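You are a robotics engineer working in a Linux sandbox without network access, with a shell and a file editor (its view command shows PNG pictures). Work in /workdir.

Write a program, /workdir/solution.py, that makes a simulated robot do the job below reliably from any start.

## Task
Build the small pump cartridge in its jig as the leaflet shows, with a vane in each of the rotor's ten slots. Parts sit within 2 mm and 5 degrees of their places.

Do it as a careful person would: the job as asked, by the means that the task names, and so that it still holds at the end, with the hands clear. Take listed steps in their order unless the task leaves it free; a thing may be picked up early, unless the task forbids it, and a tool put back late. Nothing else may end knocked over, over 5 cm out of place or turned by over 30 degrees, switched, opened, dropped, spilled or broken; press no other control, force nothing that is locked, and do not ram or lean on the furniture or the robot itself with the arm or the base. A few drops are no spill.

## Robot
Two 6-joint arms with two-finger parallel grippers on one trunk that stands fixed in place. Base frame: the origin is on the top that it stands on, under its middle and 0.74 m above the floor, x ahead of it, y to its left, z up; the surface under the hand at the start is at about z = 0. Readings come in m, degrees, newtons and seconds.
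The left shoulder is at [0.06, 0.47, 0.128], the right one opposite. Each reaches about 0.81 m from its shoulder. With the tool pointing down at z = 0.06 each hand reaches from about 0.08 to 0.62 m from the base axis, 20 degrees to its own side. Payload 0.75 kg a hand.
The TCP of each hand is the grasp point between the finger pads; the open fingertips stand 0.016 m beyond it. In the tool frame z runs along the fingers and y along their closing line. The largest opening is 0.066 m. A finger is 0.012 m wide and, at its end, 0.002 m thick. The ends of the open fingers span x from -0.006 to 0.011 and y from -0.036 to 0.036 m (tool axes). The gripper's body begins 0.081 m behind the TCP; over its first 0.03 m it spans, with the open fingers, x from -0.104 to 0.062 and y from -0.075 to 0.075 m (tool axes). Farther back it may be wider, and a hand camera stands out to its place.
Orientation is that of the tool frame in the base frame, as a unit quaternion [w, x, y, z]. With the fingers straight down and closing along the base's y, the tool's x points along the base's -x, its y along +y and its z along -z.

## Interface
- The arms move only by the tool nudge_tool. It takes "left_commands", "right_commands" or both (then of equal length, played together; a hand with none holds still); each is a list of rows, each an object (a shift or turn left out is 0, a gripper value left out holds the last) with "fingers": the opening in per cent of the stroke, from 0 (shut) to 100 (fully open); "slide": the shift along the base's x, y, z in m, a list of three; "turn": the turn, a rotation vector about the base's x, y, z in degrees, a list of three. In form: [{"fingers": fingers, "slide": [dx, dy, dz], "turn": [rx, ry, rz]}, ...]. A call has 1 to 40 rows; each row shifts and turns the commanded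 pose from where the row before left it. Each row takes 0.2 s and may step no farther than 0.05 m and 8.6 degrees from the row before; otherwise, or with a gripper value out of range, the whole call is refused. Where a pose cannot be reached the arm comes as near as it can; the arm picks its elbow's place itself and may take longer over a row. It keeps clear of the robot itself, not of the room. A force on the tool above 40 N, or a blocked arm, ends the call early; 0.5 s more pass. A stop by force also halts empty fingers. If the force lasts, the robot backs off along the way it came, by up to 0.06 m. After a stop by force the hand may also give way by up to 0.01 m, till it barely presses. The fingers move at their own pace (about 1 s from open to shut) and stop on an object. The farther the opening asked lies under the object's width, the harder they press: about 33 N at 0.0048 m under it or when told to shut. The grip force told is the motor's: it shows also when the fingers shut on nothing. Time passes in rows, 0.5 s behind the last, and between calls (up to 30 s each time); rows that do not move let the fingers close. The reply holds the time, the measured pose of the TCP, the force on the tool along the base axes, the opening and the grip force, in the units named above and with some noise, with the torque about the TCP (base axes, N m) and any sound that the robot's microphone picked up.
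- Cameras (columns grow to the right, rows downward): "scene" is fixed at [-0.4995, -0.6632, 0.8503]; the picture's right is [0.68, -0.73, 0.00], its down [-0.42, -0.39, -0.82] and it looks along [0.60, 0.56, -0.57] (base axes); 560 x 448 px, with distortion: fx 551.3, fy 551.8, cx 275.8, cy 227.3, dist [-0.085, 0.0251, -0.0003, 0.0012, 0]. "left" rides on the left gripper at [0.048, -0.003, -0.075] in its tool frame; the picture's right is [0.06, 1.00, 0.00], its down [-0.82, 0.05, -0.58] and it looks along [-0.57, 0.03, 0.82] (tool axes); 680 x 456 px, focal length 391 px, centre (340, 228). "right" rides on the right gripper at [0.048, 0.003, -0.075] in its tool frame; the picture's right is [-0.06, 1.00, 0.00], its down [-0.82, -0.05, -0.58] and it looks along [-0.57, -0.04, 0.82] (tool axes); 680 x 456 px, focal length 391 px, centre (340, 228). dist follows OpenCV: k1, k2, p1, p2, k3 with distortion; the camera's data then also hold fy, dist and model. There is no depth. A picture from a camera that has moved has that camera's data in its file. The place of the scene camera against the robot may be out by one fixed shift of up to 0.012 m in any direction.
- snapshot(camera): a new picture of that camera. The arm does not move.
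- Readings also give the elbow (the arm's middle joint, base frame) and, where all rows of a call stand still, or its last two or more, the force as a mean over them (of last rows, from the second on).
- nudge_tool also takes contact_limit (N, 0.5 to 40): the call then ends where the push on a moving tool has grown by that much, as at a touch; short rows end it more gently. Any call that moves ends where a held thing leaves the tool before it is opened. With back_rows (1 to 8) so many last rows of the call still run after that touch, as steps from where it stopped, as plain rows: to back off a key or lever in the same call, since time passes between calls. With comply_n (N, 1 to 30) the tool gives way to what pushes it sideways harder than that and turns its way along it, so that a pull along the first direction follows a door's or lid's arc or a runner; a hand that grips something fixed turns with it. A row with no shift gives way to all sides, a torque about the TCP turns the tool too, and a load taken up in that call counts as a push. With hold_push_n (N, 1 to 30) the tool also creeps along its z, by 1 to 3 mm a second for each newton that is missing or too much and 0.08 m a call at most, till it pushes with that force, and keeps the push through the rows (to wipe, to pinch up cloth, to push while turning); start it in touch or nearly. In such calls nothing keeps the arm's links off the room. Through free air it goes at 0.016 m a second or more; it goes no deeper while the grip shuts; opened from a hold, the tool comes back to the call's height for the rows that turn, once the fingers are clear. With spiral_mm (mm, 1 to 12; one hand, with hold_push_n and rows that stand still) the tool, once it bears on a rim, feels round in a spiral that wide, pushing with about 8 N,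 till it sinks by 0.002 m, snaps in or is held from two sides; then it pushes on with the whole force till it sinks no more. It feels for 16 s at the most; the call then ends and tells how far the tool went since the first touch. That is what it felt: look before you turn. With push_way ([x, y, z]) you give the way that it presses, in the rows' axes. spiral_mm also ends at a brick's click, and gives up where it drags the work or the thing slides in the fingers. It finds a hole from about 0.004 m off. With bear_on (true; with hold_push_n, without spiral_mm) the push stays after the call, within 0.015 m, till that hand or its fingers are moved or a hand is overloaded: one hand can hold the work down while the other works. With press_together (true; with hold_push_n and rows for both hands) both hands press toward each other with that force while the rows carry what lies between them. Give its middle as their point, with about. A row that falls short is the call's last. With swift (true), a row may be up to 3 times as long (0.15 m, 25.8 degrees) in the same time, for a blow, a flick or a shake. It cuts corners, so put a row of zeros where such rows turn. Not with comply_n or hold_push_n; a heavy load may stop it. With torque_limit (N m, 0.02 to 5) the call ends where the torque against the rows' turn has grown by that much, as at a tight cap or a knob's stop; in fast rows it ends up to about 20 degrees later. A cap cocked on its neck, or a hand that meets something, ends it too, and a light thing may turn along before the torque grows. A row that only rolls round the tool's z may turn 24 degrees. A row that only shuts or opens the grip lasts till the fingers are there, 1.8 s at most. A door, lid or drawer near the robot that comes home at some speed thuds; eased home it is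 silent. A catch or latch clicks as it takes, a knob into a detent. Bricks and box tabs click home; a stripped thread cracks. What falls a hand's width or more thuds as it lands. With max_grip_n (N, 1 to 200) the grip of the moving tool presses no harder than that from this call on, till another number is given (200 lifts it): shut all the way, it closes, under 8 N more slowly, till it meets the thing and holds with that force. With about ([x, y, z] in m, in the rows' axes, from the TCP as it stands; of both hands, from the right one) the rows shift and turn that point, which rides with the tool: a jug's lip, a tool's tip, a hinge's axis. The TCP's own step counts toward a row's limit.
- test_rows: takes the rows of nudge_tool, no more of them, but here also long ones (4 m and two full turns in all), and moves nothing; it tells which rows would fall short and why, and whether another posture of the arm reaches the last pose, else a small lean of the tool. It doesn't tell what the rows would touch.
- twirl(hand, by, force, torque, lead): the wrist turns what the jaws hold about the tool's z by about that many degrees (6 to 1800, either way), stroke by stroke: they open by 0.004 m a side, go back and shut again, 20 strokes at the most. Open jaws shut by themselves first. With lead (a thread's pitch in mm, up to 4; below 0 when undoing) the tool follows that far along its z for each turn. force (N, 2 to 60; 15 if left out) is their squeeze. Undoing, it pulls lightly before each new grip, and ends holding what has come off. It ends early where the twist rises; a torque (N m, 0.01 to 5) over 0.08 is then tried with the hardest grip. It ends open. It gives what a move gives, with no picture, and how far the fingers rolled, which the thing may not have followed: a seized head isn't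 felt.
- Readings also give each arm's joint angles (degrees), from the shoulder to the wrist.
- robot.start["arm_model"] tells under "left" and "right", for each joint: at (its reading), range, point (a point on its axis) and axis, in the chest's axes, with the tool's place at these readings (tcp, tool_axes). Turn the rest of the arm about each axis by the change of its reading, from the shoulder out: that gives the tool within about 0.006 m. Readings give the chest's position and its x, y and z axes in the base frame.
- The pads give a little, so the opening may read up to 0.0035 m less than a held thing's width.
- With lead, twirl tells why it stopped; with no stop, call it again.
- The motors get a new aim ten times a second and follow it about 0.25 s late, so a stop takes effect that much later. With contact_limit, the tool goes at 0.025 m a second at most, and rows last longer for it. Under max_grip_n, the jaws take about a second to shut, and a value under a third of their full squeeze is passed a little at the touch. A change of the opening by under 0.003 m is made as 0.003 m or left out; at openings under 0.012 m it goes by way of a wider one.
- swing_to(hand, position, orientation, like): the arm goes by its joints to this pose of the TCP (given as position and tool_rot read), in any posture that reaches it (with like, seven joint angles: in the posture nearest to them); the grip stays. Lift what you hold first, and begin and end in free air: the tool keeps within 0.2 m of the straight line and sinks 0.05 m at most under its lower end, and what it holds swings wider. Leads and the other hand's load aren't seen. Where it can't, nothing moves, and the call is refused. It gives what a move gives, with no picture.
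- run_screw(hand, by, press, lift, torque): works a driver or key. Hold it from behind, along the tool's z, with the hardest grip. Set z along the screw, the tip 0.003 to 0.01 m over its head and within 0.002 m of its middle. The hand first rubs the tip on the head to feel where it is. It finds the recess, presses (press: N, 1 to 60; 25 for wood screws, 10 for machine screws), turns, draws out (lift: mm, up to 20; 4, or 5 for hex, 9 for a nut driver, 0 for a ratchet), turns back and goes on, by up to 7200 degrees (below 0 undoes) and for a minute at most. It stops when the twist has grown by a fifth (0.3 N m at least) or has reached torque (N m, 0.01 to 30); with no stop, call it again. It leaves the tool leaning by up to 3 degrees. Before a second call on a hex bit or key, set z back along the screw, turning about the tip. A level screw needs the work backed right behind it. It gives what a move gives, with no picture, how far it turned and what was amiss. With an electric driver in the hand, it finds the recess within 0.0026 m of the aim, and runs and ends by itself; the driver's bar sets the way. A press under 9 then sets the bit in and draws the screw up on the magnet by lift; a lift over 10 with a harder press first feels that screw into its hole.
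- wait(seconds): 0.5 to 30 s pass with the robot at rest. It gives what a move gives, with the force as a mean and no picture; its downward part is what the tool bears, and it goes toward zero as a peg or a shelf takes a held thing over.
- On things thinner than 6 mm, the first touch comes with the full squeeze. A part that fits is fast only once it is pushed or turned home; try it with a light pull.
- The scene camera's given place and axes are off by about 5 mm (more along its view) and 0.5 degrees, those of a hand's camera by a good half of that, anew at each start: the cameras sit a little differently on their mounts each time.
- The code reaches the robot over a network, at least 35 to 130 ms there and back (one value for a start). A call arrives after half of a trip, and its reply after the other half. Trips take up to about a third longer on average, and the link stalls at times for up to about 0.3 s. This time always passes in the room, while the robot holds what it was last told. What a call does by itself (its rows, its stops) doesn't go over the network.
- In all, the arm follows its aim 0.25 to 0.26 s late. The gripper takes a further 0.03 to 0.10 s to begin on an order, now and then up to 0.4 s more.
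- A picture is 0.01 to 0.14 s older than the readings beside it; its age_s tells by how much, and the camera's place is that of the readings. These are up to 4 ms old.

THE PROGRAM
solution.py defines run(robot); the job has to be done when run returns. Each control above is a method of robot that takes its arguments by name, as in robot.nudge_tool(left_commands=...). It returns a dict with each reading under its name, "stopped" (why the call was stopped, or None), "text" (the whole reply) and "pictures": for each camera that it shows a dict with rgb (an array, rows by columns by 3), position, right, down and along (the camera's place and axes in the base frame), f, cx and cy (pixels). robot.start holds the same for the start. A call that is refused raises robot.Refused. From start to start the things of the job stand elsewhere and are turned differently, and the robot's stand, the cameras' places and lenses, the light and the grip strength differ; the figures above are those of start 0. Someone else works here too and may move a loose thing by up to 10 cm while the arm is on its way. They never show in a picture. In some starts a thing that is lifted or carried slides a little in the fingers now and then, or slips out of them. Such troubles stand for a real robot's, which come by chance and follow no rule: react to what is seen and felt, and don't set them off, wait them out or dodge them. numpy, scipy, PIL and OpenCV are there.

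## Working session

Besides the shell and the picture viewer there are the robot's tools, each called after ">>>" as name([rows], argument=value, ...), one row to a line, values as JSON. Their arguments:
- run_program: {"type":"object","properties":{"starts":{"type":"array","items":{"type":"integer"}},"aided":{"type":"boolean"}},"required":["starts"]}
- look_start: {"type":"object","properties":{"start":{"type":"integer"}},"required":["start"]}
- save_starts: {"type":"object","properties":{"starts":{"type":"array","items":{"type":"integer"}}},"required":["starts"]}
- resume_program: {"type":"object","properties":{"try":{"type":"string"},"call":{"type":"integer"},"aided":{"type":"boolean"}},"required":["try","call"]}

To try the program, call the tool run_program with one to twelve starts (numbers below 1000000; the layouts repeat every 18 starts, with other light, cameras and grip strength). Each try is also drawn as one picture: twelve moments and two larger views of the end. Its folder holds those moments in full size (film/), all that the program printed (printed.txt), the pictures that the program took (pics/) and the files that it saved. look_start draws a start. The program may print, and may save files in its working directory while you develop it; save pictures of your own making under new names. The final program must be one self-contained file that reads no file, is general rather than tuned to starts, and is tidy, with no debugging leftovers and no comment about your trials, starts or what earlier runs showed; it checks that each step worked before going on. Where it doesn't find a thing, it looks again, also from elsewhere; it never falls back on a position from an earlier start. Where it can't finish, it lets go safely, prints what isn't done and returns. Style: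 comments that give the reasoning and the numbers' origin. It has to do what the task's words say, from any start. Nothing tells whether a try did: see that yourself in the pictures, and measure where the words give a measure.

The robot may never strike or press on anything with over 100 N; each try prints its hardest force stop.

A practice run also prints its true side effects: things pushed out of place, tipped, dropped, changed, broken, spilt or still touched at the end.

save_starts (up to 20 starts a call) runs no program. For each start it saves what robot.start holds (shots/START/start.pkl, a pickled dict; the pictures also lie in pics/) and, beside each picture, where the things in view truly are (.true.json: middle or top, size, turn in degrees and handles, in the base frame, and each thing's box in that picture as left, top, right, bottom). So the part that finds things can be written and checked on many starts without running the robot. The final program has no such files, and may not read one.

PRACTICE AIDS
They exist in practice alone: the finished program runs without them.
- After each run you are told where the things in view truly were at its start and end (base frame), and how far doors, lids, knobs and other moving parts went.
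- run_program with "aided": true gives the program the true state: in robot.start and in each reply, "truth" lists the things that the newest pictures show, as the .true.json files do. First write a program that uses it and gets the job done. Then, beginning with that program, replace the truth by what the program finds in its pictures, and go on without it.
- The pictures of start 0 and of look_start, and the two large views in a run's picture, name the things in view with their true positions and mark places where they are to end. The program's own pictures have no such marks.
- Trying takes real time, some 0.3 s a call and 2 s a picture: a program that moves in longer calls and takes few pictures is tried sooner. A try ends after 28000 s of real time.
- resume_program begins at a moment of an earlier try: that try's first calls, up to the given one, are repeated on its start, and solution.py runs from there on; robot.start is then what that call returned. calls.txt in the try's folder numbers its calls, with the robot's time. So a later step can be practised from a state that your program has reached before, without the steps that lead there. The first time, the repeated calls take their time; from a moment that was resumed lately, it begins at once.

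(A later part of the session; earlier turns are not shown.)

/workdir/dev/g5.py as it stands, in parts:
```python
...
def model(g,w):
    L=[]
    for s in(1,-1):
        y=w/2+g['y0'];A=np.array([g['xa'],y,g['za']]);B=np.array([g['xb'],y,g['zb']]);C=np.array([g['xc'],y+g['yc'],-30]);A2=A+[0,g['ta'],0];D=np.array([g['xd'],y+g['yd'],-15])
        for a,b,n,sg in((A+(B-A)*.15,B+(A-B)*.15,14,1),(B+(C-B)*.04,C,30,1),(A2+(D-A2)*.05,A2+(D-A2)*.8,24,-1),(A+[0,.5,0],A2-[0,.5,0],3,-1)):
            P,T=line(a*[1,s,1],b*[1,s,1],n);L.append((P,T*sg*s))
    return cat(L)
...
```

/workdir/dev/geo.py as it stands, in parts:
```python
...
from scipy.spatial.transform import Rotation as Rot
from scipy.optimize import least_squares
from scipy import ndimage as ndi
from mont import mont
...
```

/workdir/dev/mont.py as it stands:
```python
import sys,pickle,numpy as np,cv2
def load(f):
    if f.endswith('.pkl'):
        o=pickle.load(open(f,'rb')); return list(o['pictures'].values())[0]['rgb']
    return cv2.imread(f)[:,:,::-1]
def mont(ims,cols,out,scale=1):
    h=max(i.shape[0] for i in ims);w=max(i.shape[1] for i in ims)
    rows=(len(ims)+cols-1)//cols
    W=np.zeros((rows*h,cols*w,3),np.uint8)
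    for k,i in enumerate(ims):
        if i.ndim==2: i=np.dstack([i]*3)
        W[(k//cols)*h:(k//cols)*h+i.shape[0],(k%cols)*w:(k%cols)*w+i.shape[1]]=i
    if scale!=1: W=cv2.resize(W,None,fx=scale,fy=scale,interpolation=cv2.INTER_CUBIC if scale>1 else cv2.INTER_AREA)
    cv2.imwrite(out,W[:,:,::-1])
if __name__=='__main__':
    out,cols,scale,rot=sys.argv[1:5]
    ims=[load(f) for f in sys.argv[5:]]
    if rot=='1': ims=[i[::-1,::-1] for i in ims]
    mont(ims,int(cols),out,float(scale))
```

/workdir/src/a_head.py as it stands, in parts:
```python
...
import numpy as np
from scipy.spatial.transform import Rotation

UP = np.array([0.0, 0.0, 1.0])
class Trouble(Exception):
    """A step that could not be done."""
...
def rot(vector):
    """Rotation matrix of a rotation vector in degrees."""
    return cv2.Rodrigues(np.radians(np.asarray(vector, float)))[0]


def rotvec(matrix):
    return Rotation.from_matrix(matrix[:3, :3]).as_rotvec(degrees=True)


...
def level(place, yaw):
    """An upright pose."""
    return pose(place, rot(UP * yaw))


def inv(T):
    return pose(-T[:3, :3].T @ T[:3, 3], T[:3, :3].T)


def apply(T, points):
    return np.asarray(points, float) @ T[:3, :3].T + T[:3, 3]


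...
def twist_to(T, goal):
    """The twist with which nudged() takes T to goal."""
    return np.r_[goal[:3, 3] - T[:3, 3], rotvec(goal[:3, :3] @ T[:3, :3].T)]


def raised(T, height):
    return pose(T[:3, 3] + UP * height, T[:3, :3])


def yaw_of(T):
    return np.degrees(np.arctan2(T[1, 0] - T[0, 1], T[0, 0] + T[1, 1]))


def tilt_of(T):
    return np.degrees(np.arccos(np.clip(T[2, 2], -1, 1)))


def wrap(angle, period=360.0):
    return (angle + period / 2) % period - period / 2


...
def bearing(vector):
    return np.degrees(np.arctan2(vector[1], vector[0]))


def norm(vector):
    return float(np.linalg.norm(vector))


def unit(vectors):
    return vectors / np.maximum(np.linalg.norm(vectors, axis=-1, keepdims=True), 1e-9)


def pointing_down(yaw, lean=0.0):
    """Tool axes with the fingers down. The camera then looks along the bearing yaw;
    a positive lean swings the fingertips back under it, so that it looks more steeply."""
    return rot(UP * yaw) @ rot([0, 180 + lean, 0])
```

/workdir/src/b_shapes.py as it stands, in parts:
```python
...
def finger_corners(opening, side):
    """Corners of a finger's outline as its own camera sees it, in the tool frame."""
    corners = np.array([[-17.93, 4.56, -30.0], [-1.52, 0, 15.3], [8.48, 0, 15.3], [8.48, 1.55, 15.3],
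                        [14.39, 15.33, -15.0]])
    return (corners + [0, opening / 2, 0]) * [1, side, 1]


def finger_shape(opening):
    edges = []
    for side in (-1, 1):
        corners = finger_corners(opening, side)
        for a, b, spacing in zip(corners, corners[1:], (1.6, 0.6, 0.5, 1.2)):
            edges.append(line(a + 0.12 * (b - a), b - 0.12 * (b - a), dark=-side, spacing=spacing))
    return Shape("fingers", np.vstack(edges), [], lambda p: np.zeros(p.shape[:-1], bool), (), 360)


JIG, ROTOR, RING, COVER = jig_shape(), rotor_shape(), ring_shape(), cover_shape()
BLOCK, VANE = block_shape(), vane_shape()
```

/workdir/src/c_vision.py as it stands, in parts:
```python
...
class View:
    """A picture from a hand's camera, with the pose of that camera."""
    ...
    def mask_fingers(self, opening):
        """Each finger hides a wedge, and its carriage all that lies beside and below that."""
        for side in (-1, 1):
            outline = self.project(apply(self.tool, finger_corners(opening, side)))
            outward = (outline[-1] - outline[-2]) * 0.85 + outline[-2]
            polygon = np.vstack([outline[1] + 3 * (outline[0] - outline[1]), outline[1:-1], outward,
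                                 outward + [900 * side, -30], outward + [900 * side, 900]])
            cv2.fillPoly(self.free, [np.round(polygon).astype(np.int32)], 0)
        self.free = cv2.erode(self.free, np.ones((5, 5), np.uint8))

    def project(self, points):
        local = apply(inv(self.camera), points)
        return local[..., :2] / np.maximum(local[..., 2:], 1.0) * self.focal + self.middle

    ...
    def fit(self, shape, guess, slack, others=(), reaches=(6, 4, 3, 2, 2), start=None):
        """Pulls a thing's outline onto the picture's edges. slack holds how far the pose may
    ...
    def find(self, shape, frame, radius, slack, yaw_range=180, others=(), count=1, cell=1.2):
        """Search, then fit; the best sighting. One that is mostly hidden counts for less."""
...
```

View /workdir/pics/m1.png

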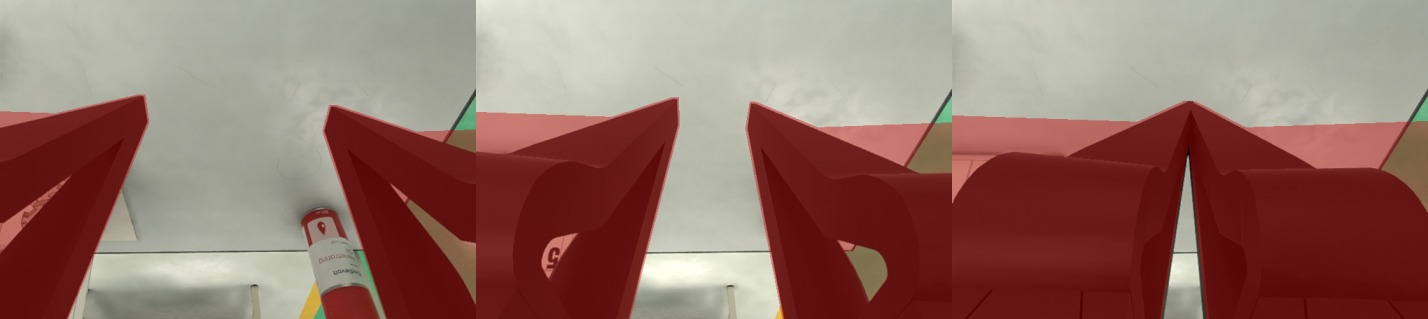

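```bash
cd /workdir && python3 - <<'E'
import re
p='src/c_vision.py';s=open(p).read()
old=s[s.index("            outline = self.project(apply(self.tool, finger_corners"):s.index("            cv2.fillPoly")]
new='''            corners = finger_corners(opening, side)
            outline = self.project(apply(self.tool, corners))
            root = outline[-2] + 1.9 * (outline[-1] - outline[-2])
            outward = 900 * unit(self.project(apply(self.tool, corners[-1] + [0, side, 0])) - outline[-1])
            polygon = np.vstack([outline[1] + 3 * (outline[0] - outline[1]), outline[1:-1], root,
                                 root + outward, root + outward + [0, 900]])
'''
s=s.replace(old,new);open(p,'w').write(s)
p='src/a_head.py';s=open(p).read()
s=s.replace("from scipy.spatial","from scipy.optimize import least_squares\nfrom scipy.spatial");open(p,'w').write(s)
E
cat > src/d_arm.py <<'E'

# ---------------------------------------------------------------- the arms

JOINTS = [0, 1, 3, 4, 5, 6]       # of the seven readings, the third belongs to no joint
STROKE = 66.0
TRAVEL_HEIGHT = 150.0             # of the TCP: whatever hangs from it then clears the pins by 25 mm
# Corners of the gripper's body with its camera, from the robot's data sheet.
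GRIPPER_HULL = np.array([[x, y, -81.0] for x in np.linspace(-104, 66, 6) for y in np.linspace(-75, 75, 5)])


class Chain:
    """An arm's kinematics."""

    def __init__(self, model, chest):
        self.home = np.array(model["at"])[JOINTS]
        self.limits = np.array(model["range"])[JOINTS]
        self.points = np.array(model["point"])[JOINTS] * 1000 + chest
        self.axes = unit(np.array(model["axis"])[JOINTS])
        self.tool = pose(np.array(model["tcp"]) * 1000 + chest,
                         Rotation.from_matrix(np.array(model["tool_axes"]).T).as_matrix())
        self.shoulder = self.points[1]

    def forward(self, angles):
        """The tool's pose and its Jacobian."""
        T, points, axes = np.eye(4), [], []
        for point, axis, change in zip(self.points, self.axes, angles - self.home):
            points.append(apply(T, point))
            axes.append(T[:3, :3] @ axis)
            turn = rot(axis * change)
            T = T @ pose(point - turn @ point, turn)
        T = T @ self.tool
        return T, np.vstack([np.radians(np.cross(axes, T[:3, 3] - np.array(points))).T, np.transpose(axes)])

    def solve(self, goal):
        """Joint angles for a pose in the elbow-up posture, or None if it is out of reach."""
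        angles = self.home.copy()
        swing = bearing(goal[:3, 3] - self.shoulder) - bearing(self.tool[:3, 3] - self.shoulder)
        angles[0] += wrap(swing) * self.axes[0, 2]
        T, jacobian = self.forward(angles)
        angles[5] += wrap(yaw_of(goal @ inv(T))) * np.sign(jacobian[5, 5])
        for _ in range(16):
            T, jacobian = self.forward(angles)
            miss = twist_to(T, goal)
            if norm(miss) < 0.01:
                return np.r_[angles[:5], wrap(angles[5])]
            change = np.linalg.solve(jacobian.T @ jacobian + 1e-3 * np.eye(6), jacobian.T @ miss)
            angles += change * min(1.0, 25 / abs(change).max())
        return None

    def margin(self, angles):
        """Degrees to the nearest joint limit. The elbow counts as ending 28 degrees early,
        which keeps 10 mm of reach in hand."""
        low = self.limits[:, 0] + [0, 0, 28, 0, 0, 0]
        return min((angles - low).min(), (self.limits[:, 1] - angles).min())


class Arm:
    """One arm with its camera. self.pose is the TCP's reading, corrected by the joint offsets
    found so far. Every move is sent as the difference between a goal and that pose, so sag and
    friction make the arm stop short rather than overshoot."""

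    def __init__(self, robot, side):
        self.robot, self.side = robot, side
        self.sign = 1 if side == "left" else -1
        self.chain = Chain(robot.start["arm_model"][side], np.array(robot.start["chest position"]) * 1000)
        self.offsets = np.zeros(6)
        along = unit(np.array([-0.5738, 0.0345 * self.sign, 0.8183]))
        down = unit(np.cross(along, [0.06 * self.sign, 0.9982, 0]))
        self.mount = pose([47.6, -2.9 * self.sign, -75.7], np.array([np.cross(down, along), down, along]).T)
        self.note(robot.start)

    def note(self, reply):
        w, x, y, z = reply[f"{self.side}_tool_rot"]
        self.reading = pose(np.array(reply[f"{self.side}_position"]) * 1000,
                            Rotation.from_quat([x, y, z, w]).as_matrix())
        self.angles = np.array(reply[f"{self.side}_joint angles"])[JOINTS]
        self.opening = reply[f"{self.side}_gripper_width"] * 1000
        self.force = np.array(reply[f"{self.side}_force"])
        self.stopped = reply["stopped"]
        self.reply = reply

    def corrected(self, reading, angles, offsets):
        return reading @ inv(self.chain.forward(angles)[0]) @ self.chain.forward(angles + offsets)[0]

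    @property
    def pose(self):
        return self.corrected(self.reading, self.angles, self.offsets)

    # ------------------------------------------------------------ moving

    def play(self, twists, opening=None, rest=1, **options):
        """Sends one row for each twist, then some that stand still while the arm catches up."""
        rows = [{"slide": (twist[:3] / 1000).tolist(), "turn": twist[3:].tolist()} for twist in twists]
        rows += [{} for _ in range(rest)]
        if opening is not None:
            rows[0]["fingers"] = float(np.clip(100 * opening / STROKE, 0, 100))
        for first in range(0, len(rows), 40):
            self.note(self.robot.nudge_tool(**{f"{self.side}_commands": rows[first:first + 40]}, **options))
            if self.stopped:
                break

    def shift(self, way, step=8.0, **options):
        count = max(1, int(np.ceil(norm(way) / step)))
        self.play([np.r_[way, 0, 0, 0] / count] * count, **options)

    def go(self, *goals, speed=40.0, **options):
        """Straight legs through the goals, eased in and out. The tool turns as the joints do
        between a leg's ends, which keeps the wrist inside its range."""
        path, angles = [self.reading], self.angles
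        for goal in goals:
            end = self.chain.solve(goal)
            if end is None:
                raise Trouble(f"the {self.side} arm cannot reach {np.round(goal[:3, 3])}")
            end = end - self.offsets
            here, there = path[-1][:3, 3], self.chain.forward(end)[0][:3, 3]
            slip = rotvec(path[-1] @ inv(self.chain.forward(angles)[0]))
            turn = norm(rotvec(self.chain.forward(end)[0] @ inv(path[-1])))
            count = int(1.5 * max(norm(there - here) / speed, max(turn, abs(end - angles)[3:].max()) / 7)) + 1
            for t in np.arange(1, count + 1) / count:
                t = t * t * (3 - 2 * t)
                axes = rot(slip * (1 - t)) @ self.chain.forward(angles + t * (end - angles))[0][:3, :3]
                path.append(pose(here + t * (there - here), axes))
            angles = end
        twists = []
        for a, b in zip(path, path[1:]):
            twist = twist_to(a, b)
            parts = int(max(norm(twist[:3]) / 49, norm(twist[3:]) / 8.4)) + 1
            twists += [twist / parts] * parts
        self.play(twists, **options)

    def travel(self, goal, **options):
        """Up, across above everything on the bench, and down to the goal."""
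        here = self.pose
        corners = [raised(T, TRAVEL_HEIGHT - T[2, 3]) for T in (here, goal) if T[2, 3] < TRAVEL_HEIGHT - 12]
        if norm((goal - here)[:2, 3]) < 25 and norm(rotvec(goal @ inv(here))) < 20:
            corners = []
        self.go(*[T for T in corners if self.chain.solve(T) is not None], goal, **options)

    def settle(self, goal, sideways, height=2.0, angle=0.8, tries=8):
        """Repeats small moves until the pose is within the given tolerances of the goal."""
        for _ in range(tries):
            miss = twist_to(self.pose, goal)
            if norm(miss[:2]) < sideways and abs(miss[2]) < height and norm(miss[3:]) < angle:
                return True
            count = int(max(norm(miss[:3]) / 12, norm(miss[3:]) / 4)) + 1
            self.play([miss / count] * count)
        return False

    def grip(self, opening=0.0, **options):
        """Moves the fingers alone and waits until they stand still."""
        self.play([], opening, rest=2, **options)
        for _ in range(4):
            before = self.opening
            self.play([], rest=1)
            if abs(self.opening - before) < 0.3:
                break

    # ------------------------------------------------------------ choosing poses

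    def cost(self, *goals):
        """How awkward these poses are; infinite if one is out of reach. The leaflet stands at
        the far side of the bench and the mast at the origin, so the body keeps away from both."""
        total = 0.0
        for goal in goals:
            angles = self.chain.solve(goal)
            if angles is None or self.chain.margin(angles) < 3:
                return np.inf
            hull = apply(goal, GRIPPER_HULL)
            total += 3 * max(0, 15 - self.chain.margin(angles)) + 0.03 * abs(angles - self.angles).sum()
            total += max(0, (hull[:, 0] - 0.5 * hull[:, 2]).max() - 340)
            total += 2 * max(0, 85 - np.hypot(*hull[:, :2].T).min())
        return total

    def aimed_at(self, point, distance, yaw, lean):
        """The tool pose that shows a point in the free part of the picture, above the fingertips."""
        axes = pointing_down(yaw, lean)
        ray = self.mount[:3, :3] @ unit(np.array([0, -0.2, 1]))
        return pose(point - axes @ (self.mount[:3, 3] + distance * ray), axes)

    def viewpoint(self, point, distance, leans=(10, -10, -30)):
        """The most convenient pose for looking at a point, or None."""
        for lean in leans:
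            poses = [self.aimed_at(point, distance, yaw, lean) for yaw in range(0, 360, 30)]
            best = min(poses, key=self.cost)
            if self.cost(best) < 80:
                return best
        return None

    # ------------------------------------------------------------ seeing

    def picture(self):
        self.play([], rest=1)
        return self.robot.snapshot(camera=self.side)["pictures"][self.side]

    def look(self):
        picture = self.picture()
        return View(picture, self.pose, self.mount, self.opening)

    def calibrate_mount(self, picture):
        """The camera sits some 2 mm differently each time; the open fingers' outline tells how."""
        view = View(picture, np.eye(4), self.mount, None)
        fingers = view.fit(finger_shape(self.opening), np.eye(4), [3, 3, 3, 0.25, 0.25, 0.25],
                           reaches=(30, 20, 12, 8, 5, 3, 2, 2))
        if fingers.score > 0.8:
            self.mount = inv(fingers.pose) @ self.mount
        return fingers.score > 0.8

    def calibrate_joints(self, records):
        """Finds the joint offsets under which all sightings of one thing agree and show it level
        on the bench. A record is a reading, its joint angles and the thing in the tool frame.
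        Returns the thing's pose."""
        def misses(x):
            landmark = level(x[6:9], x[9])
            errors = [twist_to(landmark, self.corrected(reading, angles, x[:6]) @ thing) / [0.4, 0.4, 0.4, 0.3, 0.3, 0.2]
                      for reading, angles, thing in records]
            return np.r_[np.ravel(errors), x[:6] / [1, 1, 1, 2, 2, 2], x[8] / 4]
        first = records[0][0] @ records[0][2]
        x = least_squares(misses, np.r_[self.offsets, first[:3, 3], yaw_of(first)], loss="soft_l1").x
        self.offsets = x[:6]
        return level(x[6:9], x[9])

E
cat > src/e_bench.py <<'E'

# ---------------------------------------------------------------- keeping track of the bench

ROUGH = [20, 20, 10, 4, 4, 10]    # slack of a fit before the arm is calibrated
LEVEL = [20, 20, 4, 0.7, 0.7, 10]   # and after, for a thing that stands on the bench
GOOD = 0.5                        # true fits score 0.6 to 0.9, wrong ones below 0.4
# Spots to look at, near ones first; a picture from 330 mm shows about 130 mm round each.
SURVEY = {"left": [(260, 120), (260, 300), (110, 160), (390, 150), (390, 320), (110, 340), (260, 470), (400, 470)],
          "right": [(240, -100), (380, -50), (130, -150), (140, 0), (260, -250)]}


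class Bench:
    """Knows where things were last seen, and finds them again."""

    def __init__(self, robot):
        self.arms = [Arm(robot, "left"), Arm(robot, "right")]
        self.places = {}
        self.active = None

    def use(self, arm):
        """Sends the other arm out of the way."""
        if self.active is not arm:
            for other in self.arms:
                if other is not arm:
                    other.play([])
                    other.travel(pose([250, 390 * other.sign, 240], pointing_down(0)))
            self.active = arm
            arm.play([])

    def survey(self, shapes, arms=None):
        """Looks over the bench, spot by spot, and yields each likely sighting of the shapes."""
        for arm in arms or self.arms:
            self.use(arm)
            for x, y in SURVEY[arm.side]:
                goal = arm.viewpoint(np.array([x, y, 20.0]), 330)
                if goal is None:
                    continue
                arm.travel(goal, opening=STROKE)
                view = arm.look()
                for shape in shapes:
                    sighting = view.find(shape, level((x, y, 0), 0), 220, ROUGH, count=4, cell=2.0)
                    yield arm, shape, sighting

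    def inspect(self, arm, shape, distance=190):
        """A close look at a thing's last place."""
        self.use(arm)
        place = self.places[shape.name]
        goal = arm.viewpoint(apply(place, UP * shape.faces[-1]), distance)
        if goal is None:
            return None
        arm.travel(goal, opening=STROKE)
        sighting = arm.look().find(shape, place, 60, ROUGH, count=3, cell=1.5)
        return sighting if sighting.score > GOOD else None

    def calibrate(self, arm, shape):
        """Looks at one thing from several sides to find the arm's joint offsets."""
        records = []
        place = self.places[shape.name]
        middle = apply(place, UP * shape.faces[-1])
        outward = bearing(middle - arm.chain.shoulder)
        for turn, lean, distance in ((0, 10, 230), (70, -10, 200), (0, -20, 190), (-70, -10, 200), (0, 0, 160)):
            poses = [arm.aimed_at(middle, distance, outward + turn * k, lean - more) for more in (0, 15, 30) for k in (1, 0.5)]
            goal = next((T for T in poses if arm.cost(T) < 60), None)
            if goal is None:
                continue
            arm.travel(goal, opening=STROKE)
            view = arm.look()
            sighting = view.find(shape, place, 40, ROUGH, yaw_range=10, count=2, cell=1.5)
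            if sighting.score > GOOD:
                records.append((arm.reading, arm.angles, inv(view.tool) @ sighting.pose))
                place = arm.calibrate_joints(records)
        self.places[shape.name] = place
        return len(records) >= 3

E
cat > dev/harness.py <<'E'

# ---- DEV HARNESS (not in the final program)
import pickle, time, traceback
np.set_printoptions(linewidth=200, suppress=True, precision=2)
DEV = dict(n=0, calls=0, verbose=1)
_look = Arm.look
def _dev_look(self):
    v = _look(self); DEV['n'] += 1; v.n = DEV['n']; v.side = self.side
    pickle.dump(dict(jpg=cv2.imencode('.png', v.rgb.astype(np.uint8))[1], f=v.focal, tool=v.tool, mount=self.mount, opening=self.opening, side=self.side,
                     reading=self.reading, angles=self.angles, t=self.reply['time_s']), open('v%03d.pkl' % v.n, 'wb'))
    return v
Arm.look = _dev_look
FITS = []
def P(T): return '(%.1f %.1f %.1f y%.1f t%.1f)' % (*T[:3, 3], yaw_of(T), tilt_of(T))
def PT(T): return '(%.1f %.1f %.1f)' % tuple(T[:3, 3])
_depth = [0]
def _wrap(name):
    orig = getattr(View, name)
    def f(self, shape, *a, **k):
        _depth[0] += 1
        try: s = orig(self, shape, *a, **k)
        finally: _depth[0] -= 1
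        if not _depth[0]:
            n = getattr(self, 'n', 0); FITS.append((n, shape.name, s.pose, s.score))
            pickle.dump(FITS, open('fits.pkl', 'wb'))
            if DEV['verbose']: print(' v%d %s %s %s sc %.2f n%d' % (n, name, shape.name, P(s.pose), s.score, s.seen))
        return s
    setattr(View, name, f)
_wrap('fit'); _wrap('find')
_note = Arm.note
MOVES = []
def _dev_note(self, reply):
    _note(self, reply); DEV['calls'] += 1
    with open('moves.txt', 'a') as f:
        print('%d t%.1f %s %s F%s w%.1f g%.0f %s' % (DEV['calls'], reply['time_s'], self.side[0], PT(self.pose), np.round(self.force), self.opening, reply[self.side + '_grip_force'], DEV.pop('sent', '')), file=f)
    extra = {k: v for k, v in reply.items() if 'sound' in k or 'heard' in k}
    if self.stopped or extra: print(' !! t%.1f' % reply['time_s'], self.side, self.stopped, extra, PT(self.pose))
Arm.note = _dev_note
_play = Arm.play
def _dev_play(self, twists, opening=None, rest=1, **options):
    DEV['sent'] = 'sent %d %s %s %s' % (len(twists), np.round(np.sum(twists, 0), 1) if len(twists) else '', '' if opening is None else 'op%.1f' % opening, options or '')
    return _play(self, twists, opening, rest, **options)
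Arm.play = _dev_play
E
cat > dev/build.sh <<'E'
#!/bin/sh
# build.sh            -> final program;  build.sh dev [extra.py] -> with the harness
cd /workdir
if [ "$1" = dev ]; then shift; cat src/*.py dev/harness.py "$@" > solution.py; else cat src/*.py > solution.py; fi
python3 -c "compile(open('solution.py').read(),'s','exec')"
E
chmod +x dev/build.sh
cat > dev/x1.py <<'E'
def run(robot):
    b=Bench(robot);best={}
    for a in b.arms: print('mount',a.calibrate_mount(robot.start['pictures'][a.side]),a.mount[:3,3])
    for arm,sh,s in b.survey([JIG,ROTOR,RING,COVER,BLOCK]):
        m=s.score*min(1,s.seen/(.6*len(sh.edges)))
        if m>best.get(sh.name,0): best[sh.name]=m;b.places[sh.name]=s.pose
    print({k:(P(v),round(best[k],2)) for k,v in b.places.items()})
    for a,sh in((b.arms[1],JIG),(b.arms[0],JIG)):
        b.use(a);print('CAL',b.calibrate(a,sh),a.offsets,P(b.places[sh.name]))
        for sh in (JIG,ROTOR,RING,COVER,BLOCK):
            if norm(b.places[sh.name][:2,3]-a.chain.shoulder[:2])<600: b.inspect(a,sh)
    print('time',a.reply['time_s'],time.process_time())
E
dev/build.sh dev dev/x1.py; cat > dev/t2.py <<'E'
from lib import *
class R: start=pickle.load(open('/workdir/shots/0/start.pkl','rb'))
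b=Bench(R)
for a in b.arms:
    print(a.angles,a.chain.solve(a.reading))
    for x,y in SURVEY[a.side]:
        t=time.time();g=a.viewpoint(np.array([x,y,20.]),330);print(x,y,None if g is None else (g[:3,3],a.chain.solve(g),a.cost(g)),'%.2f'%(time.time()-t))
    print(a.chain.solve(pose([250,390*a.sign,240],pointing_down(0))))
E
cd dev; python3 t2.py
```

```text
[52.5 19.2 64.2  0.1 97.6 52.1] [52.43 19.21 64.16  0.06 97.55 52.04]
260 120 (array([215.38, 114.91, 257.65]), array([ 61.8 ,   8.94,  73.54,   9.04, 102.16,  63.3 ]), np.float64(1.608026329950084)) 0.01
260 300 (array([215.38, 294.91, 257.65]), array([ 42.6 , -18.83, 104.39,   6.92, 101.78,  43.53]), np.float64(3.2308793830012283)) 0.02
110 160 (array([ 68.81, 177.91, 257.65]), array([82.79, -8.86, 94.88,  8.11, 99.99, 53.73]), np.float64(3.0314175783609283)) 0.02
390 150 (array([345.38, 144.91, 257.65]), array([ 45.42,  21.26,  55.56,   7.6 , 110.09,  47.55]), np.float64(1.2696491500988756)) 0.01
390 320 (array([353.9 , 293.28, 257.65]), array([ 26.17,   0.55,  84.29,   8.47, 100.67,  57.29]), np.float64(2.4511393712349827)) 0.01
110 340 (array([ 68.81, 357.91, 257.65]), array([ 73.17, -42.28, 119.89,   7.27, 109.6 ,  45.13]), np.float64(4.919241941202116)) 0.02
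260 470 (array([242.09, 428.81, 257.65]), array([  3.16, -29.87, 112.86,   9.13, 101.43,  64.58]), np.float64(5.1727324472044005)) 0.02
400 470 (array([405.09, 425.38, 257.65]), array([ 1.63, -2.51, 87.9 , 10.06, 94.24, 92.36]), np.float64(4.495982383331195)) 0.01
[ 22.79 -28.91 115.01   0.01  93.94  22.74]
[ 49.5   2.8  73.1   0.1 104.8  49.2] [ 49.42   2.73  73.04   0.16 104.81  49.08]
240 -100 (array([ 198.81, -117.91,  257.65]), array([ 65.41,   9.67,  72.53,   6.03, 105.93,  36.61]), np.float64(1.289941667065254)) 0.01
380 -50 (array([ 270.75, -107.2 ,  228.06]), array([62.36,  5.9 , 83.23, -5.35, 82.48, 32.63]), np.float64(2.112884278349206)) 0.06
130 -150 (array([  88.81, -167.91,  257.65]), array([ 79.52,  -6.41,  92.26,   7.76, 100.61,  50.48]), np.float64(2.145792900204717)) 0.01
140 0 (array([184.62,  -5.09, 257.65]), array([  79.02,   26.03,   47.9 ,  -10.16,  103.92, -103.66]), np.float64(40.60947514340031)) 0.01
260 -250 (array([ 215.38, -244.91,  257.65]), array([ 49.79, -12.07,  98.13,   7.78, 100.37,  50.72]), np.float64(1.6144622742161683)) 0.01
[ 22.82 -28.91 115.     0.02  93.95  22.77]
```

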